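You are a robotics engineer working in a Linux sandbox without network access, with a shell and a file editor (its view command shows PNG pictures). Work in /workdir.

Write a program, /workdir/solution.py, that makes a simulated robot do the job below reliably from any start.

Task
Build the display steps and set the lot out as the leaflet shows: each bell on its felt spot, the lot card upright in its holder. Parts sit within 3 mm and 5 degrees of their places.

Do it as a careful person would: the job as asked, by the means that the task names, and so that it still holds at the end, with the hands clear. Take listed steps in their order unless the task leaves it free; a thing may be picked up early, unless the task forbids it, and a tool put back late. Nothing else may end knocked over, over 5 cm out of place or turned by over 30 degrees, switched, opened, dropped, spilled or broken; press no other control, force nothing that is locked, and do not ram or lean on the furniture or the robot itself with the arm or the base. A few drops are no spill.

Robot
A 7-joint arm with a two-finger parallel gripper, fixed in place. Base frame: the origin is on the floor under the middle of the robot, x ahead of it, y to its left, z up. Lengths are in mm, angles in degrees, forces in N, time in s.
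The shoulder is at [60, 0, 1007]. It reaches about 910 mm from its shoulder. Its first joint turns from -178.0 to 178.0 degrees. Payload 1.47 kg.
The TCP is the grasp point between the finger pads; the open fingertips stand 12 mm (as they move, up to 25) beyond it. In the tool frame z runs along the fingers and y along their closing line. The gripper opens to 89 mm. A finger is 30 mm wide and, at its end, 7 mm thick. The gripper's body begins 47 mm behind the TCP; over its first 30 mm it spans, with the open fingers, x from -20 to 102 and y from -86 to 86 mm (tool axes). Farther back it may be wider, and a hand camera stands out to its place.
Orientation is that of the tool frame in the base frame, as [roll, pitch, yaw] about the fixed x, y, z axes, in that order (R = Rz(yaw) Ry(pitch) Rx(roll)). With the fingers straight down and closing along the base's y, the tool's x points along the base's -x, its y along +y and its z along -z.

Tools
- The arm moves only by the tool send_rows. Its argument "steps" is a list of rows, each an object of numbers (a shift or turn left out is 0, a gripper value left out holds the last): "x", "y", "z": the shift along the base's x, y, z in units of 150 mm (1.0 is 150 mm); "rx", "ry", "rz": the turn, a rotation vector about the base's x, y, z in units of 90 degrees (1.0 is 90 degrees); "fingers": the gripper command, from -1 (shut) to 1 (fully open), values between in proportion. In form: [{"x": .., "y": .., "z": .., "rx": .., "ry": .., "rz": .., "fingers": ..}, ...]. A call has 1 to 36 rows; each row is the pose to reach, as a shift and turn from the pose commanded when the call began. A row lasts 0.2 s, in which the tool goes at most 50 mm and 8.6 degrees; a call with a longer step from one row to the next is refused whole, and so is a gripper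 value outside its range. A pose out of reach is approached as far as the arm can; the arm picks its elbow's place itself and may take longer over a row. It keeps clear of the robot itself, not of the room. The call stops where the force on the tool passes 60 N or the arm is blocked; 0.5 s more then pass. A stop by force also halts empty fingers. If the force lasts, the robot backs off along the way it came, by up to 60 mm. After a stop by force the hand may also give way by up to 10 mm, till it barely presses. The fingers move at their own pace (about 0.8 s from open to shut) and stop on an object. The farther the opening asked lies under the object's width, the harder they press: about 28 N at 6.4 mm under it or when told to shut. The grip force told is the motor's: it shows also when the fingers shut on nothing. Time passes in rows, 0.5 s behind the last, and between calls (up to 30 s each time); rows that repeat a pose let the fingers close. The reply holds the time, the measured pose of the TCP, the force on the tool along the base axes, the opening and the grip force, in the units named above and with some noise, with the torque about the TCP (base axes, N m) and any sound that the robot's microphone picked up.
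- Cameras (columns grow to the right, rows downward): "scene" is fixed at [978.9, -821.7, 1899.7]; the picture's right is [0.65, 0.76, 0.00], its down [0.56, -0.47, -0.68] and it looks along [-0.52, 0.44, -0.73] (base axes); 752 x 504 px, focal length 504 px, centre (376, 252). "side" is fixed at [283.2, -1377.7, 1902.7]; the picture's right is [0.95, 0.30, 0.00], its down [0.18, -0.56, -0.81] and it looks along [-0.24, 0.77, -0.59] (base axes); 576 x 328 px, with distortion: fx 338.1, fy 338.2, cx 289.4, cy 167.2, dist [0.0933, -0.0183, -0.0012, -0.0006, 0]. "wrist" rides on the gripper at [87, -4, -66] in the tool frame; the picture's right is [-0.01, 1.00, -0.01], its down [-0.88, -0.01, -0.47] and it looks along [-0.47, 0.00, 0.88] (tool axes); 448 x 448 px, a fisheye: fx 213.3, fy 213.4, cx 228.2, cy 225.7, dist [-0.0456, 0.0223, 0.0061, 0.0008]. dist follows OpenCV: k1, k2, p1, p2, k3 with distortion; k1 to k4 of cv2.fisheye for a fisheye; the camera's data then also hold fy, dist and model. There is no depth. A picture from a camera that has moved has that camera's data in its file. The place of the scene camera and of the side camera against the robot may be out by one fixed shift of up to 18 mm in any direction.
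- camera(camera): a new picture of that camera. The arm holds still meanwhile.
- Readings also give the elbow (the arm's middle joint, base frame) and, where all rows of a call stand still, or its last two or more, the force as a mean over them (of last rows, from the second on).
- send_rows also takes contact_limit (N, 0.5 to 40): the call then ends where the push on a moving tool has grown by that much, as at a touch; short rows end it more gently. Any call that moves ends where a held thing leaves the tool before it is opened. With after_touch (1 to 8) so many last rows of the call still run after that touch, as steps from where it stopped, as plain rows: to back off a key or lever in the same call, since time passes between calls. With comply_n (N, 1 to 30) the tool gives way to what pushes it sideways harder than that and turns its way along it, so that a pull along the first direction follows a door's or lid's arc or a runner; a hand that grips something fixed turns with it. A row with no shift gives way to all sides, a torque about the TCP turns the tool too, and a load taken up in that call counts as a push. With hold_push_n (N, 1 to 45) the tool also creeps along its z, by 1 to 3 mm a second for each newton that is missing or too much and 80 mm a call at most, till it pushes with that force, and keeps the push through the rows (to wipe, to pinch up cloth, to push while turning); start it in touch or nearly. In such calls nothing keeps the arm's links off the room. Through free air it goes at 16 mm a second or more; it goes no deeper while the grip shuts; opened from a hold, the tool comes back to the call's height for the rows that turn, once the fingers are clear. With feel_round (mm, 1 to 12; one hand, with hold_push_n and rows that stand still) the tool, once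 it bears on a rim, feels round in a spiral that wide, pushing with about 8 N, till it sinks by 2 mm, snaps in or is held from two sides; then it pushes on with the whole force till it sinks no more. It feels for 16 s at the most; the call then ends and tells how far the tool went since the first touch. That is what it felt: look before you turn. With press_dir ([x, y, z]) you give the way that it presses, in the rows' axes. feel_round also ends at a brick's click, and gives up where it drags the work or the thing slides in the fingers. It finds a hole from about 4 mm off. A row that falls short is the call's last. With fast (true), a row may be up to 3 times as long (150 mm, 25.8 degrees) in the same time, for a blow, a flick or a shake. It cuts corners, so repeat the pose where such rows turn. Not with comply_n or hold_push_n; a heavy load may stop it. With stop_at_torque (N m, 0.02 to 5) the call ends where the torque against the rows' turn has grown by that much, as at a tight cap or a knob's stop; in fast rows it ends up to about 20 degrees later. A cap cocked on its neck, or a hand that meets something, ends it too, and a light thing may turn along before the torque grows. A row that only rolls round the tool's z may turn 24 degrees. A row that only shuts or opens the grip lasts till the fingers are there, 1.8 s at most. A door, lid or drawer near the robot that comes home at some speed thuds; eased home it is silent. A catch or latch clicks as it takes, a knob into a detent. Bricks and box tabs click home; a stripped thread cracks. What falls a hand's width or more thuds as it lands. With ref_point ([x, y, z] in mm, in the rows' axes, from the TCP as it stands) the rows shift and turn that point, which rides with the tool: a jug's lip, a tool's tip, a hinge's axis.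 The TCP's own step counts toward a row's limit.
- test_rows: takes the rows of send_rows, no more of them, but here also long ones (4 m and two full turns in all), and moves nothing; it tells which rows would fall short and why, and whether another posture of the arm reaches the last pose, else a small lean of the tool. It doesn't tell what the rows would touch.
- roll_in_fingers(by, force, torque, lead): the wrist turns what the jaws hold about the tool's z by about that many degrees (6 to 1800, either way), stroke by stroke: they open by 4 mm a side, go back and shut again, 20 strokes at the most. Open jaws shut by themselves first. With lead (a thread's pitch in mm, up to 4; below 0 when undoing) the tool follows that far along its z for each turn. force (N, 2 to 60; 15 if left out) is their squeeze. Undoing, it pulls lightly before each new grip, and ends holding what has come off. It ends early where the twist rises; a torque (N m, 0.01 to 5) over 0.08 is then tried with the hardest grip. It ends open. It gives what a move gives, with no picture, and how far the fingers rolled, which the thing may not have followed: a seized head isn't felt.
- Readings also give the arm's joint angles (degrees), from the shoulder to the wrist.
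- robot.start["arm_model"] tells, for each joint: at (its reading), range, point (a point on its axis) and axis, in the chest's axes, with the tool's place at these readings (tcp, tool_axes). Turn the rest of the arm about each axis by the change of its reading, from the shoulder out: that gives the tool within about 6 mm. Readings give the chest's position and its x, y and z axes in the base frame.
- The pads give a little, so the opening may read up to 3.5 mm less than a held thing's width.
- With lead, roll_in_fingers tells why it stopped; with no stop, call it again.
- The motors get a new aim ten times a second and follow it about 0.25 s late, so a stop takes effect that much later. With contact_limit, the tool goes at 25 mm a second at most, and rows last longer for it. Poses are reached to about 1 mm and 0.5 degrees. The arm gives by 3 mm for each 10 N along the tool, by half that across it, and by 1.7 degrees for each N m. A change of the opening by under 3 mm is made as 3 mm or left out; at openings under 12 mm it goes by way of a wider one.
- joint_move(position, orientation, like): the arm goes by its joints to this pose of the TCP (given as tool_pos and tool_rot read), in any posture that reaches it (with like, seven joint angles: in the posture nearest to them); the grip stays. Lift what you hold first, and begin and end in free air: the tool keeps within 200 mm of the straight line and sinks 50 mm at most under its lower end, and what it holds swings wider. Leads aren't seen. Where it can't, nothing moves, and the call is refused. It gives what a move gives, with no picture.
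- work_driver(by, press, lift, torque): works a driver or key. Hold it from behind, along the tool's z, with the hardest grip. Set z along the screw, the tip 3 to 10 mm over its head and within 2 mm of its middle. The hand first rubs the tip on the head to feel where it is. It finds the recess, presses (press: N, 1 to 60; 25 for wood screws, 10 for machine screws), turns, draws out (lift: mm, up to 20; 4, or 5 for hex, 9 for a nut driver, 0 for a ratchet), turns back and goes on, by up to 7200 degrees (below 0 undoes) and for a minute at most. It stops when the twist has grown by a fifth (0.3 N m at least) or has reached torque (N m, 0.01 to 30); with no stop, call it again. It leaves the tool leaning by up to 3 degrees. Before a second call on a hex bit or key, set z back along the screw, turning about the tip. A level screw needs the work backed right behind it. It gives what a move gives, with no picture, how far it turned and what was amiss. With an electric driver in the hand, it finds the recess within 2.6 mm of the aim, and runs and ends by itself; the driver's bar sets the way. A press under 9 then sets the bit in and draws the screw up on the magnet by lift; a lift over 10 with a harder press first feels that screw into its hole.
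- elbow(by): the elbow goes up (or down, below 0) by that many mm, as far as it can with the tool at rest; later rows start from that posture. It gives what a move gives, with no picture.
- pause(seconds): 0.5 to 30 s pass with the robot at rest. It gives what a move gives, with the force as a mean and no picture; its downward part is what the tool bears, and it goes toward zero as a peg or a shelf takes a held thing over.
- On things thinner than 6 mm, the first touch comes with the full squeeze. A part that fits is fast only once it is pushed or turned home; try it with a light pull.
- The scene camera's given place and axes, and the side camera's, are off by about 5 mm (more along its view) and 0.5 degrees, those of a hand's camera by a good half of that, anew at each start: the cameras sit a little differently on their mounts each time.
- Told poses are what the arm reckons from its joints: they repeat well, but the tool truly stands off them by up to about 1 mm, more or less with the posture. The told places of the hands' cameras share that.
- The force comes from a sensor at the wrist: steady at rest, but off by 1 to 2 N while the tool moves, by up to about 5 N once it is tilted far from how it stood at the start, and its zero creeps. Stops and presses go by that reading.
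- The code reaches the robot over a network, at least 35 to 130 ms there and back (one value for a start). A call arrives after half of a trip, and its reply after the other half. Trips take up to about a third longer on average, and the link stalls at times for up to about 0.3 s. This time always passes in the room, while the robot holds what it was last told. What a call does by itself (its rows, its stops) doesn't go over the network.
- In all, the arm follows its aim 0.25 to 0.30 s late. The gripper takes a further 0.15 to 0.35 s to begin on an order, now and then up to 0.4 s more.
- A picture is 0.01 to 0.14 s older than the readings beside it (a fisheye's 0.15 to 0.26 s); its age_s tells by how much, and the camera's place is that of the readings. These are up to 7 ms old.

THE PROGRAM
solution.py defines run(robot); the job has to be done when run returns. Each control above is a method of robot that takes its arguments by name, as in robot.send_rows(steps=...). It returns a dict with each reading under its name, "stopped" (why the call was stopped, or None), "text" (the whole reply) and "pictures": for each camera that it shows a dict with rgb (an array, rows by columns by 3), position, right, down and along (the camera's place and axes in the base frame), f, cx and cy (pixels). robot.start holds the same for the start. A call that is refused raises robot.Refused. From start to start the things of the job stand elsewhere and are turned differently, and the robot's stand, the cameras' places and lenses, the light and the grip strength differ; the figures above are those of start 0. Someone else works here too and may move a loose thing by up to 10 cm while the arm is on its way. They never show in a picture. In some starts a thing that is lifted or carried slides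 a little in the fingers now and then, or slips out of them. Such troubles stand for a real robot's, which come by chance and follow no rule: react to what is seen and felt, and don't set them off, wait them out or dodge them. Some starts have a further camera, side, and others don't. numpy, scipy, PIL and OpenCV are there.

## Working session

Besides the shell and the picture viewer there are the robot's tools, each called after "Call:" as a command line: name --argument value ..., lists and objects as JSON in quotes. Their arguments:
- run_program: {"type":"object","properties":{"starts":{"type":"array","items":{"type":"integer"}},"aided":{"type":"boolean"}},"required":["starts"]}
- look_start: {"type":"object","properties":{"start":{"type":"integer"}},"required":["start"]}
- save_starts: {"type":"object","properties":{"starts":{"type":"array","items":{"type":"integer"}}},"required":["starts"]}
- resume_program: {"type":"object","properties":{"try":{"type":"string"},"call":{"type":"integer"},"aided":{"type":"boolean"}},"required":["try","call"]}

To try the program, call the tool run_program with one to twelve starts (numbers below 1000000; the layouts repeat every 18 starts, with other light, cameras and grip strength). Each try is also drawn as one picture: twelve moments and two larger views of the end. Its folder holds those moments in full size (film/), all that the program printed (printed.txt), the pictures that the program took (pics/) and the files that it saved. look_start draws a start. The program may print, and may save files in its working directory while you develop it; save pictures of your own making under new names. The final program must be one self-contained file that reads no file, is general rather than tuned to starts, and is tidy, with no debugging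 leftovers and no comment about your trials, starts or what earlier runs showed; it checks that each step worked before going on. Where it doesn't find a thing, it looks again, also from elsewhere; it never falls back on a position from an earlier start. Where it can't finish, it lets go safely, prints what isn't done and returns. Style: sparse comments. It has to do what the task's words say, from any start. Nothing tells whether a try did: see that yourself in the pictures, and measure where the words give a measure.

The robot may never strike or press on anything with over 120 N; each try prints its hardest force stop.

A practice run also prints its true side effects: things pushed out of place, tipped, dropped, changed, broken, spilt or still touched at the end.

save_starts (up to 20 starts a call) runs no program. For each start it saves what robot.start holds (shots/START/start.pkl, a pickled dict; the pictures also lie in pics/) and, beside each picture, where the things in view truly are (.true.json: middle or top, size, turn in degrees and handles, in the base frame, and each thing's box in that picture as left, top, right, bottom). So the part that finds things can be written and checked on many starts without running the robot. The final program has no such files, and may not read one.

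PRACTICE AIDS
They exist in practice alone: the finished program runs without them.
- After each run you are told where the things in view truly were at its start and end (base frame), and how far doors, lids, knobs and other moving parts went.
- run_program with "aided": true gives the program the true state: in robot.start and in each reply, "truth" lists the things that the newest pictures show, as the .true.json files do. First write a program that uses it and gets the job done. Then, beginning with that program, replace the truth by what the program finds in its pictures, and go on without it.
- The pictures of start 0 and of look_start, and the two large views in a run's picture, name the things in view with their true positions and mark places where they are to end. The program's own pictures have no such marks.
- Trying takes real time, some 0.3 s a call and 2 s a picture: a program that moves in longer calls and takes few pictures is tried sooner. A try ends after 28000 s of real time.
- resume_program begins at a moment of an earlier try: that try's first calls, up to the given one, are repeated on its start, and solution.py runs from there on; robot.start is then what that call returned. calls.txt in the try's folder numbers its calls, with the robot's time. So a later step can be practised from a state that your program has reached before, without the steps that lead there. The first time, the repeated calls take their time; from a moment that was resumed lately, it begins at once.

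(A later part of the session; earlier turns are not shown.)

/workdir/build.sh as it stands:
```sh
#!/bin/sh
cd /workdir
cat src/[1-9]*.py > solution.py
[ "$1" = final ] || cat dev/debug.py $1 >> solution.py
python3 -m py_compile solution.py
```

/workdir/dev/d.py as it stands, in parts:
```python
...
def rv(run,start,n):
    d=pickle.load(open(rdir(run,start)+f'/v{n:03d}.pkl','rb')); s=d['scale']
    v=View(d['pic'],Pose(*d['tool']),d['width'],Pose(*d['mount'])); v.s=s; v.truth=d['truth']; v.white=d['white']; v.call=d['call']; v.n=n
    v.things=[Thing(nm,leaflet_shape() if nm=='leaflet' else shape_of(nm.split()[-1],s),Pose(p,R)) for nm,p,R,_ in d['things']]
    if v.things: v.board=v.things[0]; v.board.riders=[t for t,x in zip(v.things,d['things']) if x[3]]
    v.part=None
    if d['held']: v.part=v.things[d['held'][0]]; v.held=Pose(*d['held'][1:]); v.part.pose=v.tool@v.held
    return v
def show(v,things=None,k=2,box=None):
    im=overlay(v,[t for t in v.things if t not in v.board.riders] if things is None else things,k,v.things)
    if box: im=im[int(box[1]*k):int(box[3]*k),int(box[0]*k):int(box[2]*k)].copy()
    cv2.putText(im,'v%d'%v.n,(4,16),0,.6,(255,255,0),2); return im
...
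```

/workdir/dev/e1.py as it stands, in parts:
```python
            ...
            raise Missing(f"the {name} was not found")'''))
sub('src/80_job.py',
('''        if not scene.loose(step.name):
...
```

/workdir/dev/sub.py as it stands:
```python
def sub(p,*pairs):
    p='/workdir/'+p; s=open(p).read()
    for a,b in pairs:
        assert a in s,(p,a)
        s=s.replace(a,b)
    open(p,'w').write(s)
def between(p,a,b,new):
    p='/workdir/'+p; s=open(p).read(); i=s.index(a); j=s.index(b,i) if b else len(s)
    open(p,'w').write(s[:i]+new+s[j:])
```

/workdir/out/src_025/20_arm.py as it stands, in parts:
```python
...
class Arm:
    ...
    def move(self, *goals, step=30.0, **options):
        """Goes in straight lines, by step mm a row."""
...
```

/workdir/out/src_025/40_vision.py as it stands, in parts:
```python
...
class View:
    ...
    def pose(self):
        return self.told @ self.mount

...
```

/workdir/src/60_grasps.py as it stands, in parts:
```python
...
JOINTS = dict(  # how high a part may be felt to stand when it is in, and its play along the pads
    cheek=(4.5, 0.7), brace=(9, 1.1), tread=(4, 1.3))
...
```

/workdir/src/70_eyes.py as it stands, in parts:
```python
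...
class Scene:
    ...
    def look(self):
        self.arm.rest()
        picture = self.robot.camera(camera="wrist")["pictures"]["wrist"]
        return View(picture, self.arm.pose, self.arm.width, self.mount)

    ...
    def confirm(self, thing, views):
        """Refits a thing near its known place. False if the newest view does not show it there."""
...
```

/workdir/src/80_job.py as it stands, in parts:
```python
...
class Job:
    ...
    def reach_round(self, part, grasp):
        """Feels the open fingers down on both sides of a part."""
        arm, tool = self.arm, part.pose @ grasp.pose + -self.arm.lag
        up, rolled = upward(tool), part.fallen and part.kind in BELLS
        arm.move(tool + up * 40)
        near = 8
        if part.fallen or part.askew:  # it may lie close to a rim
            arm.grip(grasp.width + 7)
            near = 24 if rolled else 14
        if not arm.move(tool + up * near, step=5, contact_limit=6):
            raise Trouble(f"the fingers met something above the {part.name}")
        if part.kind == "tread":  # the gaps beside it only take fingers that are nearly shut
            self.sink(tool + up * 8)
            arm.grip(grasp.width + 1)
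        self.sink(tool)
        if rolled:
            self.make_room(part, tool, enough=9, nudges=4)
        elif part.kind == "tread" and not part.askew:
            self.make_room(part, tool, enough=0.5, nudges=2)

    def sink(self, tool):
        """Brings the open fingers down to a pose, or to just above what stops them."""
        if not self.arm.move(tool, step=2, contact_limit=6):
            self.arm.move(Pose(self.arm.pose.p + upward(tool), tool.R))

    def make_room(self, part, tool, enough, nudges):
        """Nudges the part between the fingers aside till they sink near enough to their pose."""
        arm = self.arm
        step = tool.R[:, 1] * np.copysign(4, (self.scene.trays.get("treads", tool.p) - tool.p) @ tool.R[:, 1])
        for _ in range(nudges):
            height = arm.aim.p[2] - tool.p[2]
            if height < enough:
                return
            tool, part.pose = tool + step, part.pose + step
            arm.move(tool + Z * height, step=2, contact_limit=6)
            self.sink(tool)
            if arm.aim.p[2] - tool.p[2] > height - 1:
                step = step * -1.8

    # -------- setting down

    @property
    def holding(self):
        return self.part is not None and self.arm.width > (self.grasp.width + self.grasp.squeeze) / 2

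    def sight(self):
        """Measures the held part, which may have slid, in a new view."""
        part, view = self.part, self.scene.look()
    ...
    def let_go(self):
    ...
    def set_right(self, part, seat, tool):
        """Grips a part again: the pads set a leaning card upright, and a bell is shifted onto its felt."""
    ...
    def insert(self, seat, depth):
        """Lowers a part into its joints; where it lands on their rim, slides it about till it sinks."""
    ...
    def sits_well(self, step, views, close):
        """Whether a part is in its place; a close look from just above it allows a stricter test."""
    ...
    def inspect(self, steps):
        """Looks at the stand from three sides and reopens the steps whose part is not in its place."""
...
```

```bash
cd /workdir && grep -v "confirm" runs/026_start70/log.txt | cut -c1-130
```

```text
 667.4 c17 spot v2 enamel green enamel 0.65 [541. 101. 767.] 102
 704.4 c30 touch None [ 0.3  0.3 19.6] 
 707.9 c33 touch None [ 0.4 -0.4 18.3] 
 711.2 c36 touch None [ 0.4 -0.6 18.2] 
 714.7 c39 touch None [-0.3  1.  19.4] 
 718.9 c42 touch None [-0.3 -0.3 19.4] 
 723.3 c46 PRINT Setting the green enamel: the fingers missed the green enamel.
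 745.0 c64 spot v7 enamel green enamel 0.68 [540. 101. 768.] 103
 781.9 c77 touch None [ 0.8 -0.2 19.1] 
 786.8 c80 touch None [-0.3  0.1  4.6] 
 789.8 c83 pick green enamel w 0.16 lean 103 side 180 [0.  0.1 5.5]
 790.8 c85 STOPPED stopped in row 1: the held thing left the tool; the commanded pose is now the measured one
 791.1 c85 PRINT Setting the green enamel: the part slipped out of the fingers.
 814.1 c104 spot v12 enamel green enamel 0.63 [546. 100. 768.] 103
 849.0 c117 touch None [ 0.9 -0.1 19.4] 
 852.4 c120 touch None [-0.6  0.5 18.6] 
 855.9 c123 touch None [-0.3 -0.6 19.4] 
 860.2 c126 touch None [ 0.9  0.1 18.6] 
 865.3 c129 touch None [ 0.4 -0.1 19.3] 
 869.7 c133 PRINT Setting the green enamel: the fingers missed the green enamel.
 890.0 c151 spot v17 enamel green enamel 0.63 [546. 100. 768.] 103
 923.9 c164 touch None [ 1.3 -0.  19.1] 
 927.4 c167 touch None [-0.5  0.2 17.8] 
 930.6 c170 touch None [-0.3  0.1 17.2] 
 934.0 c173 touch None [ 0.5 -0.4 19.3] 
 938.2 c176 touch None [ 0.3  0.3 18.9] 
 942.8 c180 PRINT Setting the green enamel: the fingers missed the green enamel.
 962.8 c198 spot v22 enamel green enamel 0.62 [545. 101. 768.] 102
 996.5 c211 touch None [ 0.9 -0.  18.3] 
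1001.3 c214 touch None [-0.5  0.4  3.9] 
1004.3 c217 pick green enamel w 0.16 lean 103 side 180 [0.3 0.  4.8]
1012.2 c223   held v25 green enamel 0.64 [ 0.  0. -0.] [-0.  0.  0.] w 10.80 lag [-0.15  0.25] 
1017.5 c226 touch green enamel [ 0.3  0.2 -0.1] free
1018.5 c228   held v26 green enamel 0.64 [-0. -0.  0.] [ 0. -0. -0.] w 10.80 lag [0.18 0.15] 
1022.4 c230 touch green enamel [ 0.3  0.3 15.9] 
1026.4 c234 sits1 green enamel False 0.61 [-1.4  6.5  0. ] 0.00
1035.7 c240 touch None [ 0.4 -0.4  8.2] 
1039.7 c244 sits1 green enamel False 0.46 [-1.4  6.5  0. ] 0.00
1058.8 c261 sits3 green enamel True 0.85 [-0.4 -0.  -0. ] 0.00
```

```bash
cd /workdir && python3 - <<'E'
import sys; sys.path.insert(0,'dev')
from sub import *
sub('src/80_job.py',("self.make_room(part, tool, enough=9, nudges=4)","self.make_room(part, tool, (5, -5, 10, -10, 16, -16), enough=9)"),
("self.make_room(part, tool, enough=0.5, nudges=2)","self.make_room(part, tool, (4, -3.2), enough=2)"))
between('src/80_job.py',"    def make_room(","    # -------- setting down",
'''    def make_room(self, part, tool, shifts, enough):
        """Nudges the part between the fingers aside till they sink near enough to their pose."""
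        arm, start = self.arm, part.pose
        inward = tool.R[:, 1] * np.copysign(1, (self.scene.trays.get("treads", tool.p) - tool.p) @ tool.R[:, 1])
        for shift in np.outer(shifts, inward):
            height = arm.aim.p[2] - tool.p[2]
            if height < enough:
                return
            part.pose = start + shift
            arm.move(tool + (shift + Z * (height + 0.5)), step=2, contact_limit=6)
            self.sink(tool + shift)

''')
E
./build.sh dev/exp8.py
```

```text
(no output)
```

Call:
resume_program --try "025_start70" --call 495

```text
start 70: the program ran to its end; ended at 798 s after 90 calls; force stops 0; side effects: none; picture: runs/027_start70/film.png
truly, at the start (base frame, mm): display board middle [449.0, 229.0, 760.0], turned -131.0 degrees; stepped cheek middle [745.0, 154.0, 809.0], turned -120.0 degrees; stepped cheek middle [767.0, 192.0, 809.0], turned -120.0 degrees; slotted brace middle [283.0, 594.0, 776.0], turned 141.0 degrees; display tread middle [175.0, 446.0, 765.0], turned 140.0 degrees; display tread middle [203.0, 504.0, 765.0], turned 141.0 degrees; display tread middle [246.0, 557.0, 765.0], turned 141.0 degrees; brass knob bell middle [656.0, 60.0, 774.0], turned -51.0 degrees; nickel knob bell middle [705.0, 19.0, 774.0], turned -135.0 degrees; copper knob bell middle [609.0, 73.0, 774.0], turned -58.0 degrees; blue enamel bell middle [643.0, 109.0, 783.0], turned -136.0 degrees; red enamel bell middle [701.0, 63.0, 783.0], turned 43.0 degrees; green enamel bell middle [756.0, -17.0, 783.0], turned -66.0 degrees; tall nickel bell middle [711.0, 112.0, 793.0], turned 30.0 degrees; tall copper bell middle [636.0, 177.0, 793.0], turned 62.0 degrees; tall brass bell middle [780.0, 65.0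, 793.0], turned 172.0 degrees
truly, at the end (base frame, mm): display board middle [448.0, 230.0, 760.0], turned -131.0 degrees; stepped cheek middle [515.0, 276.0, 807.0], turned -131.0 degrees; stepped cheek middle [413.0, 157.0, 807.0], turned -130.0 degrees; slotted brace middle [514.0, 173.0, 828.0], turned 49.0 degrees; display tread middle [424.0, 250.0, 793.0], turned 49.0 degrees; display tread middle [464.0, 217.0, 825.0], turned 49.0 degrees; display tread middle [503.0, 183.0, 856.0], turned 50.0 degrees; brass knob bell middle [659.0, 60.0, 774.0], turned -51.0 degrees; nickel knob bell middle [709.0, 19.0, 774.0], turned -135.0 degrees; copper knob bell middle [612.0, 73.0, 774.0], turned -58.0 degrees; blue enamel bell middle [495.0, 253.0, 858.0], turned -12.0 degrees; red enamel bell middle [464.0, 217.0, 858.0], turned -178.0 degrees; green enamel bell middle [436.0, 178.0, 858.0], turned -133.0 degrees; tall nickel bell middle [534.0, 220.0, 899.0], turned 52.0 degrees; tall copper bell middle [503.0, 183.0, 899.0], turned 82.0 degrees; tall brass bell middle [471.0, 148.0, 899.0], turned -171.0 degrees
Setting the green enamel: the part slipped out of the fingers.
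```

```bash
cd /workdir && grep -v "confirm" runs/027_start70/log.txt | cut -c1-130; ./build.sh
```

```text
 667.1 c17 spot v2 enamel green enamel 0.65 [541. 101. 768.] 102
 703.2 c30 touch None [ 0.8 -0.3 18.5] 
 708.1 c33 touch None [-0.3  0.4  4. ] 
 711.1 c36 pick green enamel w 0.56 lean 103 side 180 [-0.5 -0.4  4.9]
 712.1 c38 STOPPED stopped in row 4: the held thing left the tool; the commanded pose is now the measured one
 713.3 c38 PRINT Setting the green enamel: the part slipped out of the fingers.
 734.4 c57 spot v7 enamel green enamel 0.62 [499. 120. 768.] 102
 771.8 c70 touch None [-0.   0.3  6. ] 
 774.8 c73 pick green enamel w 0.56 lean 94 side 180 [ 0.9 -0.3  6.8]
 783.1 c79   held v10 green enamel 0.75 [0. 0. 0.] [-0.  0. -0.] w 11.20 lag [0.35 0.4 ] 
 788.5 c82 touch green enamel [-0.2  0.1  0.5] free
 789.6 c84   held v11 green enamel 0.75 [ 0. -0. -0.] [ 0.  0. -0.] w 11.20 lag [-0.2  0.1] 
 793.8 c86 touch green enamel [-0.  -0.1 11.5] 
 798.0 c90 sits1 green enamel True 0.54 [-0.2 -0.4  0. ] 0.00
```

```bash
cd /workdir && python3 - <<'E'
import sys; sys.path.insert(0,'dev')
from sub import *
between('src/80_job.py',"        for attempt in range(6):\n            if attempt:\n","    def let_go(",
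'''        self.let_go()
        if self.grasp.lean > 60 or not self.make_good(step, seat, tool):
            self.inspect([step])

    def make_good(self, step, seat, tool):
        """Checks a part from just above it, and corrects a bell or the card. True once it sits well."""
        for _ in range(6):
            views = [self.scene.look()]
            self.scene.confirm(self.scene.board, views)
            if self.sits_well(step, views, close=True):
                return True
            if step.part.kind in JOINTS or not step.part.seen:
                break
            self.set_right(step.part, seat, tool)
            self.let_go()
        return False

''')
E
./build.sh
```

```text
(no output)
```

Call:
run_program --starts '[72,73,74,75,76,77,78,79,80,81]'

```text
start 72: the program ran to its end; ended at 997 s after 702 calls; force stops 0; side effects: none; picture: runs/028_start72/film.png
truly, at the start (base frame, mm): display board middle [505.0, 211.0, 752.0], turned -148.0 degrees; stepped cheek middle [794.0, 41.0, 803.0], turned -150.0 degrees; stepped cheek middle [835.0, 64.0, 803.0], turned -150.0 degrees; slotted brace middle [315.0, 554.0, 769.0], turned 130.0 degrees; display tread middle [160.0, 430.0, 757.0], turned 130.0 degrees; display tread middle [210.0, 480.0, 757.0], turned 129.0 degrees; display tread middle [270.0, 523.0, 757.0], turned 130.0 degrees; brass knob bell middle [654.0, -15.0, 767.0], turned 107.0 degrees; nickel knob bell middle [623.0, 27.0, 767.0], turned 78.0 degrees; copper knob bell middle [683.0, -66.0, 767.0], turned -21.0 degrees; blue enamel bell middle [726.0, -37.0, 776.0], turned 97.0 degrees; red enamel bell middle [755.0, 38.0, 776.0], turned -73.0 degrees; green enamel bell middle [672.0,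 33.0, 776.0], turned -34.0 degrees; tall nickel bell middle [700.0, -128.0, 786.0], turned 88.0 degrees; tall copper bell middle [783.0, -91.0, 786.0], turned 37.0 degrees; tall brass bell middle [705.0, 86.0, 786.0], turned 81.0 degrees
truly, at the end (base frame, mm): display board middle [504.0, 211.0, 752.0], turned -147.0 degrees; stepped cheek middle [585.0, 237.0, 801.0], turned -147.0 degrees; stepped cheek middle [447.0, 149.0, 801.0], turned -147.0 degrees; slotted brace middle [554.0, 133.0, 824.0], turned 33.0 degrees; display tread middle [487.0, 239.0, 787.0], turned 33.0 degrees; display tread middle [516.0, 192.0, 820.0], turned 32.0 degrees; display tread middle [546.0, 147.0, 853.0], turned 32.0 degrees; brass knob bell middle [530.0, 265.0, 812.0], turned -90.0 degrees; nickel knob bell middle [488.0, 238.0, 812.0], turned -159.0 degrees; copper knob bell middle [444.0, 211.0, 812.0], turned 101.0 degrees; blue enamel bell middle [560.0, 219.0, 855.0], turned -140.0 degrees; red enamel bell middle [517.0, 192.0, 855.0], turned 38.0 degrees; green enamel bell middle [474.0, 165.0, 855.0], turned 88.0 degrees; tall nickel bell middle [588.0, 173.0, 898.0], turned 119.0 degrees; tall copper bell middle [546.0, 146.0, 898.0], turned 51.0 degrees; tall brass bell middle [502.0, 119.0, 898.0], turned 83.0 degrees
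Setting the nickel tall: the nickel tall did not come to stand on its felt.
Setting the nickel tall: the nickel tall did not come to stand on its felt.
Setting the red enamel: the part slipped out of the fingers.
The steps are built and the lot is set out.

start 73: the program ran to its end; ended at 918 s after 646 calls; force stops 0; side effects: none; picture: runs/028_start73/film.png
truly, at the start (base frame, mm): display board middle [581.0, 91.0, 758.0], turned -68.0 degrees; stepped cheek middle [784.0, -128.0, 808.0], turned -156.0 degrees; stepped cheek middle [825.0, -109.0, 808.0], turned -156.0 degrees; slotted brace middle [465.0, 473.0, 775.0], turned 136.0 degrees; display tread middle [336.0, 340.0, 763.0], turned 137.0 degrees; display tread middle [376.0, 387.0, 763.0], turned 136.0 degrees; display tread middle [425.0, 438.0, 763.0], turned 133.0 degrees; brass knob bell middle [711.0, -200.0, 772.0], turned 66.0 degrees; nickel knob bell middle [605.0, -97.0, 772.0], turned 69.0 degrees; copper knob bell middle [668.0, -227.0, 772.0], turned -33.0 degrees; blue enamel bell middle [731.0, -141.0, 781.0], turned 35.0 degrees; red enamel bell middle [626.0, -149.0, 781.0], turned 137.0 degrees; green enamel bell middle [667.0, -126.0, 781.0], turned -34.0 degrees; tall nickel bell middle [705.0, -43.0, 791.0], turned -51.0 degrees; tall copper bell middle [698.0, -263.0, 791.0], turned 54.0 degrees; tall brass bell middle [785.0, -245.0, 791.0], turned -123.0 degrees
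truly, at the end (base frame, mm): display board middle [581.0, 91.0, 758.0], turned -68.0 degrees; stepped cheek middle [570.0, 173.0, 806.0], turned -68.0 degrees; stepped cheek middle [630.0, 25.0, 806.0], turned -68.0 degrees; slotted brace middle [663.0, 125.0, 828.0], turned -68.0 degrees; display tread middle [551.0, 79.0, 792.0], turned -68.0 degrees; display tread middle [601.0, 99.0, 824.0], turned -68.0 degrees; display tread middle [649.0, 119.0, 857.0], turned -68.0 degrees; brass knob bell middle [533.0, 125.0, 817.0], turned 103.0 degrees; nickel knob bell middle [550.0, 79.0, 817.0], turned 61.0 degrees; copper knob bell middle [570.0, 33.0, 817.0], turned -175.0 degrees; blue enamel bell middle [581.0, 146.0, 858.0], turned -137.0 degrees; red enamel bell middle [600.0, 99.0, 858.0], turned -20.0 degrees; green enamel bell middle [619.0, 53.0, 858.0], turned -177.0 degrees; tall nickel bell middle [630.0, 164.0, 901.0], turned 16.0 degrees; tall copper bell middle [649.0, 119.0, 901.0], turned 32.0 degrees; tall brass bell middle [668.0, 73.0, 901.0], turned -161.0 degrees
The steps are built and the lot is set out.

start 74: the program ran to its end; ended at 867 s after 634 calls; force stops 0; side effects: none; picture: runs/028_start74/film.png
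truly, at the start (base frame, mm): display board middle [529.0, 221.0, 761.0], turned 170.0 degrees; stepped cheek middle [764.0, -40.0, 811.0], turned -148.0 degrees; stepped cheek middle [803.0, -16.0, 811.0], turned -148.0 degrees; slotted brace middle [380.0, 529.0, 778.0], turned 138.0 degrees; display tread middle [246.0, 387.0, 766.0], turned 138.0 degrees; display tread middle [293.0, 440.0, 766.0], turned 139.0 degrees; display tread middle [340.0, 492.0, 766.0], turned 138.0 degrees; brass knob bell middle [765.0, -124.0, 775.0], turned 47.0 degrees; nickel knob bell middle [591.0, -69.0, 775.0], turned -140.0 degrees; copper knob bell middle [676.0, -208.0, 775.0], turned 74.0 degrees; blue enamel bell middle [663.0, -51.0, 784.0], turned 74.0 degrees; red enamel bell middle [670.0, 8.0, 784.0], turned 75.0 degrees; green enamel bell middle [652.0, -160.0, 784.0], turned -101.0 degrees; tall nickel bell middle [752.0, -175.0, 795.0], turned 48.0 degrees; tall copper bell middle [700.0, -148.0, 795.0], turned 31.0 degrees; tall brass bell middle [716.0, -35.0, 795.0], turned -139.0 degrees
truly, at the end (base frame, mm): display board middle [529.0, 221.0, 761.0], turned 170.0 degrees; stepped cheek middle [604.0, 186.0, 809.0], turned 170.0 degrees; stepped cheek middle [447.0, 215.0, 809.0], turned 170.0 degrees; slotted brace middle [513.0, 133.0, 831.0], turned -10.0 degrees; display tread middle [535.0, 253.0, 795.0], turned -10.0 degrees; display tread middle [525.0, 201.0, 827.0], turned -11.0 degrees; display tread middle [515.0, 147.0, 860.0], turned -10.0 degrees; brass knob bell middle [584.0, 244.0, 820.0], turned -38.0 degrees; nickel knob bell middle [535.0, 253.0, 820.0], turned -61.0 degrees; copper knob bell middle [486.0, 262.0, 820.0],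 turned 169.0 degrees; blue enamel bell middle [574.0, 191.0, 862.0], turned 154.0 degrees; red enamel bell middle [525.0, 200.0, 862.0], turned 155.0 degrees; green enamel bell middle [476.0, 209.0, 862.0], turned -6.0 degrees; tall nickel bell middle [564.0, 139.0, 904.0], turned 82.0 degrees; tall copper bell middle [515.0, 148.0, 904.0], turned 66.0 degrees; tall brass bell middle [467.0, 157.0, 904.0], turned -120.0 degrees
The steps are built and the lot is set out.

start 75: the program ran to its end; ended at 1095 s after 753 calls; force stops 0; side effects: none; picture: runs/028_start75/film.png
truly, at the start (base frame, mm): display board middle [456.0, 367.0, 753.0], turned -97.0 degrees; stepped cheek middle [723.0, 209.0, 801.0], turned -133.0 degrees; stepped cheek middle [754.0, 241.0, 801.0], turned -133.0 degrees; slotted brace middle [245.0, 627.0, 769.0], turned 137.0 degrees; display tread middle [113.0, 491.0, 758.0], turned 137.0 degrees; display tread middle [160.0, 541.0, 758.0], turned 137.0 degrees; display tread middle [208.0, 583.0, 758.0], turned 137.0 degrees; brass knob bell middle [694.0, 35.0, 767.0], turned -34.0 degrees; nickel knob bell middle [563.0, 141.0, 767.0], turned 7.0 degrees; copper knob bell middle [651.0, 75.0, 767.0], turned -160.0 degrees; blue enamel bell middle [679.0, 116.0, 775.0], turned 90.0 degrees; red enamel bell middle [610.0, 108.0, 775.0], turned -38.0 degrees; green enamel bell middle [758.0, 92.0, 775.0], turned -131.0 degrees; tall nickel bell middle [614.0, 169.0, 785.0], turned -115.0 degrees; tall copper bell middle [670.0, 175.0, 785.0], turned -174.0 degrees; tall brass bell middle [633.0, 226.0, 785.0], turned 36.0 degrees
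truly, at the end (base frame, mm): display board middle [456.0, 367.0, 753.0], turned -97.0 degrees; stepped cheek middle [486.0, 442.0, 799.0], turned -97.0 degrees; stepped cheek middle [466.0, 287.0, 799.0], turned -97.0 degrees; slotted brace middle [542.0, 356.0, 821.0], turned 83.0 degrees; display tread middle [425.0, 372.0, 786.0], turned 83.0 degrees; display tread middle [476.0, 364.0, 817.0], turned 83.0 degrees; display tread middle [528.0, 358.0, 849.0], turned 83.0 degrees; brass knob bell middle [432.0, 419.0, 810.0], turned -127.0 degrees; nickel knob bell middle [425.0, 371.0, 810.0], turned 161.0 degrees; copper knob bell middle [418.0, 323.0, 810.0], turned 7.0 degrees; blue enamel bell middle [483.0, 412.0, 850.0], turned -112.0 degrees; red enamel bell middle [477.0, 365.0, 850.0], turned 120.0 degrees; green enamel bell middle [470.0, 317.0, 850.0], turned 42.0 degrees; tall nickel bell middle [534.0, 406.0, 892.0], turned -93.0 degrees; tall copper bell middle [527.0, 358.0, 892.0], turned -137.0 degrees; tall brass bell middle [521.0, 310.0, 892.0], turned 73.0 degrees
Setting the brass knob: the part slipped out of the fingers.
Setting the brass knob: the brass knob is not where it was.
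The steps are built and the lot is set out.

start 76: the program ran to its end; ended at 1498 s after 1164 calls; force stops 0; side effects: none; picture: runs/028_start76/film.png
truly, at the start (base frame, mm): display board middle [486.0, 148.0, 751.0], turned 59.0 degrees; stepped cheek middle [684.0, -59.0, 801.0], turned -135.0 degrees; stepped cheek middle [716.0, -27.0, 801.0], turned -135.0 degrees; slotted brace middle [418.0, 472.0, 768.0], turned 122.0 degrees; display tread middle [251.0, 373.0, 756.0], turned 122.0 degrees; display tread middle [310.0, 410.0, 756.0], turned 122.0 degrees; display tread middle [374.0, 456.0, 756.0], turned 119.0 degrees; brass knob bell middle [517.0, -122.0, 765.0], turned 22.0 degrees; nickel knob bell middle [586.0, -110.0, 765.0], turned 70.0 degrees; copper knob bell middle [621.0, -230.0, 765.0], turned -62.0 degrees; blue enamel bell middle [662.0, -162.0, 775.0], turned 172.0 degrees; red enamel bell middle [569.0, -34.0, 775.0], turned 156.0 degrees; green enamel bell middle [559.0, -145.0, 775.0], turned 43.0 degrees; tall nickel bell middle [728.0, -164.0, 785.0], turned 131.0 degrees; tall copper bell middle [669.0, -111.0, 785.0], turned -166.0 degrees; tall brass bell middle [601.0, -175.0, 785.0], turned -60.0 degrees
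truly, at the end (base frame, mm): display board middle [487.0, 148.0, 751.0], turned 59.0 degrees; stepped cheek middle [427.0, 91.0, 799.0], turned 59.0 degrees; stepped cheek middle [510.0, 228.0, 799.0], turned 59.0 degrees; slotted brace middle [410.0, 195.0, 821.0], turned 59.0 degrees; display tread middle [515.0, 131.0, 785.0], turned 59.0 degrees; display tread middle [469.0, 158.0, 817.0], turned 59.0 degrees; display tread middle [424.0, 186.0, 850.0], turned 59.0 degrees; brass knob bell middle [489.0, 89.0, 810.0], turned 5.0 degrees; nickel knob bell middle [515.0, 133.0, 810.0], turned 53.0 degrees; copper knob bell middle [540.0, 174.0, 810.0], turned -78.0 degrees; blue enamel bell middle [443.0, 117.0, 852.0], turned 156.0 degrees; red enamel bell middle [470.0, 160.0, 852.0], turned 125.0 degrees; green enamel bell middle [494.0, 202.0, 852.0], turned 26.0 degrees; tall nickel bell middle [397.0, 143.0, 894.0], turned 175.0 degrees; tall copper bell middle [423.0, 186.0, 894.0], turned -122.0 degrees; tall brass bell middle [449.0, 228.0, 894.0], turned -16.0 degrees
Setting the green enamel: the green enamel is not where it was.
Setting the card: there is no way to grip the card.
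Setting the card: there is no way to grip the card.
Setting the card: there is no way to grip the card.
Setting the card: there is no way to grip the card.
Setting the card: there is no way to grip the card.
Setting the card: there is no way to grip the card.
Setting the card: there is no way to grip the card.
Setting the card: there is no way to grip the card.
Setting the card: there is no way to grip the card.
Setting the card: there is no way to grip the card.
Setting the card: there is no way to grip the card.
Setting the card: there is no way to grip the card.
Setting the card: there is no way to grip the card.
Setting the card: there is no way to grip the card.
Setting the card: there is no way to grip the card.
Setting the card: there is no way to grip the card.
Setting the card: there is no way to grip the card.
Setting the card: there is no way to grip the card.
Setting the card: there is no way to grip the card.
Setting the card: there is no way to grip the card.
Setting the card: there is no way to grip the card.
Setting the card: there is no way to grip the card.
Setting the card: there is no way to grip the card.
Setting the card: there is no way to grip the card.
Setting the card: there is no way to grip the card.
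Setting the card: there is no way to grip the card.
Setting the card: there is no way to grip the card.
Setting the card: there is no way to grip the card.
Setting the card: there is no way to grip the card.
Setting the card: there is no way to grip the card.
Stopped because not all of the lot could be set out. Not done: card.

start 77: the program ran to its end; ended at 1327 s after 898 calls; force stops 0; side effects: none; picture: runs/028_start77/film.png
truly, at the start (base frame, mm): display board middle [477.0, 245.0, 747.0], turned 123.0 degrees; stepped cheek middle [701.0, 20.0, 799.0], turned -132.0 degrees; stepped cheek middle [733.0, 55.0, 799.0], turned -132.0 degrees; slotted brace middle [300.0, 594.0, 764.0], turned 137.0 degrees; display tread middle [159.0, 450.0, 752.0], turned -39.0 degrees; display tread middle [209.0, 503.0, 752.0], turned 137.0 degrees; display tread middle [259.0, 557.0, 752.0], turned 137.0 degrees; brass knob bell middle [715.0, -49.0, 762.0], turned 114.0 degrees; nickel knob bell middle [674.0, -78.0, 762.0], turned -128.0 degrees; copper knob bell middle [605.0, 41.0, 762.0], turned 30.0 degrees; blue enamel bell middle [589.0, -7.0, 771.0], turned -153.0 degrees; red enamel bell middle [522.0, -50.0, 771.0], turned 103.0 degrees; green enamel bell middle [756.0, -78.0, 771.0], turned 25.0 degrees; tall nickel bell middle [646.0, -157.0, 781.0], turned -77.0 degrees; tall copper bell middle [566.0, -70.0, 781.0], turned 124.0 degrees; tall brass bell middle [656.0, 0.0, 781.0], turned -153.0 degrees
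truly, at the end (base frame, mm): display board middle [477.0, 246.0, 747.0], turned 123.0 degrees; stepped cheek middle [504.0, 163.0, 797.0], turned 123.0 degrees; stepped cheek middle [414.0, 303.0, 797.0], turned 123.0 degrees; slotted brace middle [399.0, 195.0, 819.0], turned -57.0 degrees; display tread middle [505.0, 263.0, 782.0], turned 123.0 degrees; display tread middle [459.0, 233.0, 815.0], turned -57.0 degrees; display tread middle [413.0, 204.0, 849.0], turned -57.0 degrees; brass knob bell middle [530.0, 218.0, 808.0], turned 131.0 degrees; nickel knob bell middle [502.0, 262.0, 808.0], turned -95.0 degrees; copper knob bell middle [474.0, 305.0, 808.0], turned 63.0 degrees; blue enamel bell middle [484.0, 188.0, 851.0], turned -120.0 degrees; red enamel bell middle [455.0, 232.0, 851.0], turned 136.0 degrees; green enamel bell middle [429.0, 276.0, 851.0], turned 62.0 degrees; tall nickel bell middle [439.0, 159.0, 895.0], turned -43.0 degrees; tall copper bell middle [411.0, 203.0, 895.0], turned 112.0 degrees; tall brass bell middle [383.0, 245.0, 895.0], turned -60.0 degrees
Setting the tread: there is no way to grip the tread.
Setting the tread: there is no way to grip the tread.
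Setting the tread: there is no way to grip the tread.
Setting the tread: there is no way to grip the tread.
Setting the tread: there is no way to grip the tread.
Setting the tread: a move was refused (it found no way there; nothing moved).
Setting the tread: a move was refused (it found no way there; nothing moved).
Setting the tread: a move was refused (it found no way there; nothing moved).
Setting the tread: a move was refused (it found no way there; nothing moved).
Setting the tread: a move was refused (it found no way there; nothing moved).
Stopped because the tread could not be set in its place. Not done: tread, card.

start 78: the program ran to its end; ended at 694 s after 454 calls; force stops 0; side effects: none; picture: runs/028_start78/film.png
truly, at the start (base frame, mm): display board middle [373.0, 304.0, 745.0], turned 11.0 degrees; stepped cheek middle [672.0, 220.0, 794.0], turned -121.0 degrees; stepped cheek middle [695.0, 259.0, 794.0], turned -121.0 degrees; slotted brace middle [179.0, 654.0, 761.0], turned 147.0 degrees; display tread middle [70.0, 497.0, 750.0], turned 142.0 degrees; display tread middle [108.0, 555.0, 750.0], turned 147.0 degrees; display tread middle [141.0, 608.0, 750.0], turned 147.0 degrees; brass knob bell middle [517.0, 126.0, 759.0], turned -140.0 degrees; nickel knob bell middle [660.0, 39.0, 759.0], turned 3.0 degrees; copper knob bell middle [681.0, 95.0, 759.0], turned -119.0 degrees; blue enamel bell middle [560.0, 104.0, 768.0], turned 63.0 degrees; red enamel bell middle [587.0, 171.0, 768.0], turned -92.0 degrees; green enamel bell middle [729.0, 148.0, 768.0], turned -94.0 degrees; tall nickel bell middle [614.0, 68.0, 778.0], turned 68.0 degrees; tall copper bell middle [637.0, 186.0, 778.0], turned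 -153.0 degrees; tall brass bell middle [558.0, 236.0, 778.0], turned -128.0 degrees
truly, at the end (base frame, mm): display board middle [373.0, 304.0, 745.0], turned 11.0 degrees; stepped cheek middle [292.0, 309.0, 792.0], turned 11.0 degrees; stepped cheek middle [447.0, 338.0, 792.0], turned 11.0 degrees; slotted brace middle [199.0, 667.0, 751.0], turned 147.0 degrees; display tread middle [80.0, 490.0, 750.0], turned 143.0 degrees; display tread middle [117.0, 549.0, 750.0], turned 148.0 degrees; display tread middle [149.0, 602.0, 750.0], turned 148.0 degrees; brass knob bell middle [517.0, 126.0, 759.0], turned -140.0 degrees; nickel knob bell middle [660.0, 39.0, 759.0], turned 3.0 degrees; copper knob bell middle [681.0, 95.0, 759.0], turned -119.0 degrees; blue enamel bell middle [560.0, 104.0, 768.0], turned 63.0 degrees; red enamel bell middle [587.0, 171.0, 768.0], turned -92.0 degrees; green enamel bell middle [729.0, 148.0, 768.0], turned -94.0 degrees; tall nickel bell middle [614.0, 68.0, 778.0], turned 68.0 degrees; tall copper bell middle [636.0, 186.0, 778.0], turned -153.0 degrees; tall brass bell middle [558.0, 236.0, 778.0], turned -128.0 degrees
Setting the brace: the part slipped out of the fingers.
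Setting the brace: the fingers missed the brace.
Setting the brace: the brace is not where it was.
Setting the brace: the fingers missed the brace.
Setting the brace: the fingers missed the brace.
Setting the brace: the fingers missed the brace.
Setting the brace: the fingers missed the brace.
Setting the brace: the brace is not where it was.
Setting the brace: the brace is not where it was.
Setting the brace: the fingers missed the brace.
Stopped because the brace could not be set in its place. Not done: brace, tread, tread, tread, nickel tall, copper tall, brass tall, blue enamel, red enamel, green enamel, brass knob, nickel knob, copper knob, card.

start 79: the program ran to its end; ended at 919 s after 703 calls; force stops 0; side effects: none; picture: runs/028_start79/film.png
truly, at the start (base frame, mm): display board middle [477.0, 209.0, 761.0], turned 29.0 degrees; stepped cheek middle [749.0, -4.0, 809.0], turned -140.0 degrees; stepped cheek middle [783.0, 24.0, 809.0], turned -140.0 degrees; slotted brace middle [385.0, 548.0, 777.0], turned 136.0 degrees; display tread middle [263.0, 388.0, 766.0], turned 141.0 degrees; display tread middle [298.0, 448.0, 766.0], turned 138.0 degrees; display tread middle [344.0, 498.0, 766.0], turned 138.0 degrees; brass knob bell middle [567.0, -14.0, 775.0], turned -68.0 degrees; nickel knob bell middle [613.0, -82.0, 775.0], turned 4.0 degrees; copper knob bell middle [652.0, -32.0, 775.0], turned -67.0 degrees; blue enamel bell middle [690.0, -179.0, 783.0], turned -72.0 degrees; red enamel bell middle [639.0, -121.0, 783.0], turned -18.0 degrees; green enamel bell middle [728.0, -155.0, 783.0], turned 61.0 degrees; tall nickel bell middle [630.0, 32.0, 793.0], turned -10.0 degrees; tall copper bell middle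 [749.0, -104.0, 793.0], turned -139.0 degrees; tall brass bell middle [699.0, -100.0, 793.0], turned -127.0 degrees
truly, at the end (base frame, mm): display board middle [477.0, 209.0, 761.0], turned 29.0 degrees; stepped cheek middle [400.0, 189.0, 807.0], turned 29.0 degrees; stepped cheek middle [535.0, 264.0, 807.0], turned 29.0 degrees; slotted brace middle [434.0, 284.0, 829.0], turned 29.0 degrees; display tread middle [492.0, 181.0, 794.0], turned 29.0 degrees; display tread middle [467.0, 226.0, 825.0], turned 30.0 degrees; display tread middle [442.0, 271.0, 856.0], turned 29.0 degrees; brass knob bell middle [451.0, 158.0, 818.0], turned -128.0 degrees; nickel knob bell middle [492.0, 182.0, 818.0], turned -42.0 degrees; copper knob bell middle [535.0, 205.0, 818.0], turned -127.0 degrees; blue enamel bell middle [425.0, 203.0, 858.0], turned -148.0 degrees; red enamel bell middle [467.0, 226.0, 858.0], turned -49.0 degrees; green enamel bell middle [509.0, 251.0, 858.0], turned 16.0 degrees; tall nickel bell middle [399.0, 248.0, 899.0], turned 19.0 degrees; tall copper bell middle [442.0, 271.0, 899.0], turned -95.0 degrees; tall brass bell middle [483.0, 295.0, 899.0], turned -83.0 degrees
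The steps are built and the lot is set out.

start 80: the program ran to its end; ended at 1149 s after 851 calls; force stops 0; side effects: none; picture: runs/028_start80/film.png
truly, at the start (base frame, mm): display board middle [516.0, 159.0, 751.0], turned 36.0 degrees; stepped cheek middle [774.0, -37.0, 803.0], turned -127.0 degrees; stepped cheek middle [803.0, 1.0, 803.0], turned 53.0 degrees; slotted brace middle [447.0, 517.0, 768.0], turned 133.0 degrees; display tread middle [296.0, 381.0, 756.0], turned 133.0 degrees; display tread middle [349.0, 432.0, 756.0], turned 136.0 degrees; display tread middle [415.0, 471.0, 756.0], turned 138.0 degrees; brass knob bell middle [654.0, -79.0, 766.0], turned -17.0 degrees; nickel knob bell middle [694.0, -175.0, 766.0], turned -154.0 degrees; copper knob bell middle [754.0, -169.0, 766.0], turned -77.0 degrees; blue enamel bell middle [621.0, -116.0, 775.0], turned -19.0 degrees; red enamel bell middle [802.0, -178.0, 775.0], turned -11.0 degrees; green enamel bell middle [657.0, -144.0, 775.0], turned -53.0 degrees; tall nickel bell middle [669.0, -12.0, 786.0], turned -137.0 degrees; tall copper bell middle [752.0, -225.0, 786.0], turned 55.0 degrees; tall brass bell middle [753.0, -89.0, 786.0], turned -65.0 degrees
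truly, at the end (base frame, mm): display board middle [516.0, 159.0, 751.0], turned 36.0 degrees; stepped cheek middle [435.0, 128.0, 801.0], turned 36.0 degrees; stepped cheek middle [570.0, 226.0, 801.0], turned 36.0 degrees; slotted brace middle [460.0, 235.0, 824.0], turned 36.0 degrees; display tread middle [535.0, 131.0, 786.0], turned 36.0 degrees; display tread middle [503.0, 177.0, 820.0], turned 36.0 degrees; display tread middle [470.0, 222.0, 854.0], turned 36.0 degrees; brass knob bell middle [493.0, 102.0, 813.0], turned -57.0 degrees; nickel knob bell middle [535.0, 133.0, 813.0], turned 167.0 degrees; copper knob bell middle [577.0, 163.0, 813.0], turned -116.0 degrees; blue enamel bell middle [461.0, 147.0, 856.0], turned -44.0 degrees; red enamel bell middle [502.0, 177.0, 856.0], turned 130.0 degrees; green enamel bell middle [545.0, 208.0, 856.0], turned -92.0 degrees; tall nickel bell middle [428.0, 192.0, 900.0], turned -116.0 degrees; tall copper bell middle [470.0, 223.0, 900.0], turned 106.0 degrees; tall brass bell middle [512.0, 253.0, 900.0], turned -29.0 degrees
Setting the card: there is no way to grip the card.
Setting the card: there is no way to grip the card.
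Setting the card: there is no way to grip the card.
Setting the card: there is no way to grip the card.
Setting the card: there is no way to grip the card.
Setting the card: there is no way to grip the card.
Setting the card: there is no way to grip the card.
Setting the card: there is no way to grip the card.
Setting the card: there is no way to grip the card.
Setting the card: there is no way to grip the card.
The steps are built and the lot is set out.

start 81: the program ran to its end; ended at 936 s after 688 calls; force stops 0; side effects: none; picture: runs/028_start81/film.png
truly, at the start (base frame, mm): display board middle [528.0, 132.0, 748.0], turned 46.0 degrees; stepped cheek middle [784.0, -62.0, 796.0], turned -145.0 degrees; stepped cheek middle [821.0, -37.0, 796.0], turned -145.0 degrees; slotted brace middle [374.0, 516.0, 764.0], turned 148.0 degrees; display tread middle [263.0, 355.0, 753.0], turned 148.0 degrees; display tread middle [306.0, 416.0, 753.0], turned 148.0 degrees; display tread middle [351.0, 473.0, 753.0], turned 143.0 degrees; brass knob bell middle [777.0, -188.0, 762.0], turned -63.0 degrees; nickel knob bell middle [663.0, -73.0, 762.0], turned -8.0 degrees; copper knob bell middle [615.0, -60.0, 762.0], turned -147.0 degrees; blue enamel bell middle [690.0, -32.0, 770.0], turned -109.0 degrees; red enamel bell middle [674.0, -176.0, 770.0], turned 70.0 degrees; green enamel bell middle [641.0, -112.0, 770.0], turned 134.0 degrees; tall nickel bell middle [728.0, -146.0, 780.0], turned 87.0 degrees; tall copper bell middle [732.0, -76.0, 780.0], turned -139.0 degrees; tall brass bell middle [714.0, -227.0, 780.0], turned -9.0 degrees
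truly, at the end (base frame, mm): display board middle [529.0, 132.0, 748.0], turned 46.0 degrees; stepped cheek middle [460.0, 90.0, 794.0], turned 46.0 degrees; stepped cheek middle [569.0, 202.0, 794.0], turned 46.0 degrees; slotted brace middle [467.0, 192.0, 816.0], turned 46.0 degrees; display tread middle [552.0, 110.0, 780.0], turned 46.0 degrees; display tread middle [515.0, 145.0, 812.0], turned 46.0 degrees; display tread middle [478.0, 182.0, 843.0], turned 46.0 degrees; brass knob bell middle [518.0, 76.0, 805.0], turned 13.0 degrees; nickel knob bell middle [552.0, 110.0, 805.0], turned -52.0 degrees; copper knob bell middle [585.0, 145.0, 805.0], turned 172.0 degrees; blue enamel bell middle [481.0, 112.0, 845.0], turned -139.0 degrees; red enamel bell middle [515.0, 147.0, 845.0], turned 41.0 degrees; green enamel bell middle [547.0, 182.0, 845.0], turned 44.0 degrees; tall nickel bell middle [443.0, 147.0, 887.0], turned 118.0 degrees; tall copper bell middle [476.0, 182.0, 887.0], turned -108.0 degrees; tall brass bell middle [511.0, 217.0, 887.0], turned 37.0 degrees
Setting the copper knob: the part slipped out of the fingers.
The steps are built and the lot is set out.
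```

```bash
cd /workdir && python3 dev/rep.py 28 4 | cut -c1-200; grep -n "sits3\|PRINT\|card" runs/028_start77/log.txt | head -40 | cut -c1-140
```

```text
72 OK ch4 ch4 br4 tr4 tr4 tr4 ta6 ta2 ta2 ta2 en2 en0 en2 en2 kn2 kn2 kn2 ca7 | worst 1.3 nickel knob | low 0.66 v124 brass tall 
     c297 Setting the nickel tall: the nickel tall did not come to stand on its felt. 
     c309 Setting the nickel tall: the nickel tall did not come to stand on its felt. 
     c311 put back nickel tall 
     c457 Setting the red enamel: the part slipped out of the fingers.
73 OK ch4 ch4 br4 tr4 tr4 tr4 ta2 ta2 ta2 en2 en2 en2 kn2 kn2 kn2 ca6nn | worst 1.1 tread True | low 0.58 v115 tread
74 OK ch4 ch4 br4s tr4 tr4 tr4 ta2 ta2 ta2 en2 en2n en2 kn2 kn2 kn2 ca7 | worst 0.9 nickel tall | low 0.67 v13 cheek
75 OK ch4 ch4s br4 tr4s tr4 tr4 ta2 ta2 ta2 en2 en2 en2 kn0 kn2 kn2 kn2 kn2 ca10 | worst 1.1 red enamel | low 0.66 v129 tread 
     c473 heard: thud 
     c473 Setting the brass knob: the part slipped out of the fingers. 
     c556 sits3 brass knob False 0.36 [0. 0. 0.] 0.00 
     c562 Setting the brass knob: the brass knob is not where it was.
76 FAIL ch4 ch5 br6 tr4 tr4 tr4 ta2 ta2 ta2 en2 en2 en2 kn2 kn2 kn2 | worst 1.5 nickel tall | low 0.66 v205 tread 
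     c440 Setting the green enamel: the green enamel is not where it was. 
     c588 Setting the card: there is no way to grip the card. 
     c605 Setting the card: there is no way to grip the card. 
     c623 Setting the card: there is no way to grip the card.
77 FAIL ch4 ch4 br4 tr4 tr4 tr4 ta2 ta2 ta2 en2 en2 en2 kn2 kn2 kn2 ca14n ca13 | worst 2.4 tread False | low 0.55 v120 board 
     c651 sits3 card False 0.44 [-0. 0.2 0. ] 2.25 
     c726 sits3 tread False 0.77 [ 0.1 -2.4 0. ] 0.00 
     c726 sits3 card False 0.45 [0.8 0. 0. ] 0.60 
     c726 Setting the tread: there is no way to grip the tread.
78 FAIL ch4 ch4 br0 | worst 0  | low 0.6 v64 brace 
     c138 Setting the brace: the part slipped out of the fingers. 
     c175 Setting the brace: the fingers missed the brace. 
     c205 Setting the brace: the brace is not where it was. 
     c241 Setting the brace: the fingers missed the brace.
79 OK ch4 ch4 br5 tr4 tr4 tr4 ta2 ta2 ta2 en2 en2n en2 kn2 kn2 kn2 ca5nnnnnn | worst 1.3 nickel tall | low 0.48 v121 brass knob
80 OK ch4 ch4 br4n tr4 tr4 tr4 ta2 ta2 ta2 en2 en2 en2 kn2 kn2 kn2 ca7 | worst 1.0 nickel knob | low 0.65 v156 copper tall 
     c573 Setting the card: there is no way to grip the card. 
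     c590 Setting the card: there is no way to grip the card. 
     c608 Setting the card: there is no way to grip the card. 
     c626 Setting the card: there is no way to grip the card.
81 OK ch6 ch4 br5 tr4 tr4 tr4 ta2 ta2 ta2 en2 en2 en2 kn2 kn2 kn0 kn2 ca8n | worst 1.3 green enamel | low 0.67 v16 cheek 
     c555 Setting the copper knob: the part slipped out of the fingers.
210: 747.5 c563 spot v105 card card 0.83 [321. 431. 740.] 0
211: 754.9 c569   confirm v106 card True 0.80 [ 0.12 -0.35  0.  ] -2.67
212: 757.4 c572   confirm v107 card True 0.76 [ 0.21  0.06 -0.  ] 0.27
213: 766.5 c581 pick card w -0.08 lean 15 side 0 [-0.2  0.8 -0. ]
214: 774.9 c587   held v109 card 0.59 [ 0.   0.1 -0. ] [ 0.  0. -0.] w 1.90 lag [-0.01  0.03] 
216: 780.6 c590 touch card [-0.1 -0.2 -0.8] free
217: 781.6 c592   held v110 card 0.42 [ 0.   0.6 -0. ] [ 0.   0.  -0.1] w 1.90 lag [-0.01 -0.33] 
219: 788.4 c595 touch card [-0.1 -0.1 18.5] 
220: 790.9 c597 touch card [ 0.6  0.6 18.5] 
221: 793.0 c599 touch card [-0.3 -0.5 18.6] 
222: 795.5 c601 touch card [ 0.2 -0.2 18.5] 
223: 797.6 c603 touch card [ 0.1 -0.1 18.6] 
224: 799.9 c605 touch card [ 0.  -0.1 18.6] 
225: 802.1 c607 touch card [-0.2  0.1 18.6] 
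226: 804.3 c609 touch card [-0.1 -0.  18.7] 
227: 806.4 c611 touch card [-0.3  0.  18.3] 
228: 808.6 c613 touch card [ 0.6  0.3 18.1] 
229: 812.2 c615 touch card [-0.5 -0.5  8.7] 
230: 815.3 c617 touch card [-6.   8.6 -0.3] 
231: 818.6 c620 touch card [ 0.  0. 10.] 
233: 825.0 c626 sits1 card False 0.65 [-0.   0.5  0. ] 5.67
235: 837.1 c635 sits1 card True 0.66 [ 0.6 -0.1  0. ] 0.53
238: 854.8 c651 sits3 tread True 0.80 [-0.  -0.2 -0. ] 0.00
240: 854.8 c651 sits3 tread True 0.76 [-0.4 -0.1 -0. ] 0.00
242: 854.8 c651 sits3 tread True 0.79 [ 0.2  0.1 -0. ] 0.00
244: 854.8 c651 sits3 nickel tall True 0.79 [-0.1  0.1  0. ] 0.00
246: 854.8 c651 sits3 copper tall True 0.71 [ 0.  -0.7  0. ] 0.00
248: 854.8 c651 sits3 brass tall True 0.90 [-0.2 -0.1 -0. ] 0.00
250: 854.8 c651 sits3 blue enamel True 0.82 [-0.3  0.  -0. ] 0.00
252: 854.8 c651 sits3 red enamel True 0.83 [ 0.4  0.8 -0. ] 0.00
254: 854.8 c651 sits3 green enamel True 0.87 [ 0.6 -0.8 -0. ] 0.00
256: 854.8 c651 sits3 brass knob True 0.87 [-0.  -0.3 -0. ] 0.00
258: 854.8 c651 sits3 nickel knob True 0.72 [ 0.4 -0.2 -0. ] 0.00
260: 854.8 c651 sits3 copper knob True 0.79 [ 0.5 -0.1 -0. ] 0.00
261: 854.8 c651 sits3 card False 0.44 [-0.   0.2  0. ] 2.25
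262: 867.0 c657   confirm v116 card True 0.73 [ 1.73 -3.77 -0.  ] -1.75
263: 869.6 c660   confirm v117 card True 0.73 [ 0.2  -0.14  0.  ] 1.21
264: 877.1 c667 pick card w -0.08 lean 15 side 0 [-0.2 -1.1 -0.4]
265: 883.3 c673   held v119 card 0.47 [-0.   0.2  0. ] [-0.  0.  0.] w 1.90 lag [-0.23  0.27] 
267: 889.4 c676 touch card [ 0.  -0.1 -0.1] 
```

```bash
cd /workdir && sed -n 283,312p runs/028_start77/log.txt | cut -c1-110; grep "card" runs/028_start79/log.txt | tail -9| cut -c1-110; grep "sits3 card" runs/02[158]_*/log.txt | awk '{print $6}' | sort | tr '\n' ' '; cat > dev/t51.py <<'E'
from d import *
ims=[]
for run,st,n in ((28,77,112),(28,77,113),(28,77,114),(28,77,115),(28,77,122),(28,77,123),(28,77,124),(28,76,108)):
    v=rv(run,st,n); ims.append(cv2.resize(show(v,[t for t in v.things if t.kind=='card']),(450,450)))
cv2.imwrite('/workdir/out/a.png',np.vstack([np.hstack(ims[:4]),np.hstack(ims[4:])])[...,::-1])
E
cd dev && python3 t51.py
```

```text
 928.8 c710 sits1 card True 0.62 [0.4 0.1 0. ] 0.43
 946.2 c726   confirm v124 board True 0.57 [-0.87 -0.74  0.1 ] -0.05
 946.2 c726   confirm v123 tread True 0.78 [0.99 0.52 0.01] 0.09
 946.2 c726 sits3 tread True 0.78 [-0.1 -1.1  0. ] 0.00
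 946.2 c726   confirm v123 tread True 0.73 [1.47 0.48 0.03] -0.37
 946.2 c726 sits3 tread True 0.73 [-0.4 -1.5  0. ] 0.00
 946.2 c726   confirm v124 tread True 0.77 [1.97 1.41 0.05] -0.04
 946.2 c726 sits3 tread False 0.77 [ 0.1 -2.4  0. ] 0.00
 946.2 c726   confirm v124 nickel tall True 0.80 [0.16 0.04 0.05] 0.01
 946.2 c726 sits3 nickel tall True 0.80 [-0.1 -0.2  0.1] 0.00
 946.2 c726   confirm v122 copper tall True 0.79 [0.37 0.35 0.02] -0.01
 946.2 c726 sits3 copper tall True 0.79 [ 0.1 -0.5  0. ] 0.00
 946.2 c726   confirm v122 brass tall True 0.90 [ 0.3  -0.11  0.03] 0.02
 946.2 c726 sits3 brass tall True 0.90 [-0.3 -0.2  0. ] 0.00
 946.2 c726   confirm v122 blue enamel True 0.81 [-1.15 -1.15 -0.  ] 0.00
 946.2 c726 sits3 blue enamel True 0.81 [-0.3  1.6 -0. ] 0.00
 946.2 c726   confirm v122 red enamel True 0.83 [-1.27 -0.25 -0.02] 0.01
 946.2 c726 sits3 red enamel True 0.83 [ 0.5  1.2 -0. ] 0.00
 946.2 c726   confirm v123 green enamel True 0.86 [-0.1   0.52 -0.  ] 0.01
 946.2 c726 sits3 green enamel True 0.86 [ 0.5 -0.2 -0. ] 0.00
 946.2 c726   confirm v123 brass knob True 0.85 [-0.88 -0.66 -0.  ] -0.01
 946.2 c726 sits3 brass knob True 0.85 [-0.1  1.1 -0. ] 0.00
 946.2 c726   confirm v124 nickel knob True 0.63 [-1.15 -0.58 -0.  ] -0.00
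 946.2 c726 sits3 nickel knob True 0.63 [ 0.1  1.3 -0. ] 0.00
 946.2 c726   confirm v123 copper knob True 0.76 [-1.39 -0.22 -0.01] -0.00
 946.2 c726 sits3 copper knob True 0.76 [ 0.6  1.3 -0. ] 0.00
 946.2 c726 sits3 card False 0.45 [0.8 0.  0. ] 0.60
 946.2 c726 PRINT Setting the tread: there is no way to grip the tread.
 965.4 c743 spot v127 tread
 999.5 c753 spot v130 tread tread 0.67 [301.  93. 712.] 70*
 799.8 c611 touch card [-0.1  0.2  8.1] 
 806.4 c617 sits1 card False 0.90 [-0.2 -0.3  0. ] 3.90
 818.1 c626 sits1 card False 0.86 [-0.3 -0.4  0. ] 4.79
 830.0 c635 sits1 card False 0.87 [-0.  -0.3  0. ] 4.22
 842.7 c644 sits1 card False 0.85 [-0.1 -0.5  0. ] 5.20
 855.1 c653 sits1 card False 0.90 [-0.2 -0.3  0. ] 4.19
 867.2 c662 sits1 card False 0.91 [-0.1 -0.3  0. ] 4.12
 895.4 c685 sits3 card True 0.76 [-0.2 -0.5  0. ] 5.47
 913.0 c701 sits3 card True 0.73 [ 0.1 -0.3  0. ] 3.61
0.54 0.61 0.66 0.66 0.69 0.72 0.83 False False True True True True True True True True True True True True True True True True True True True True True 
```

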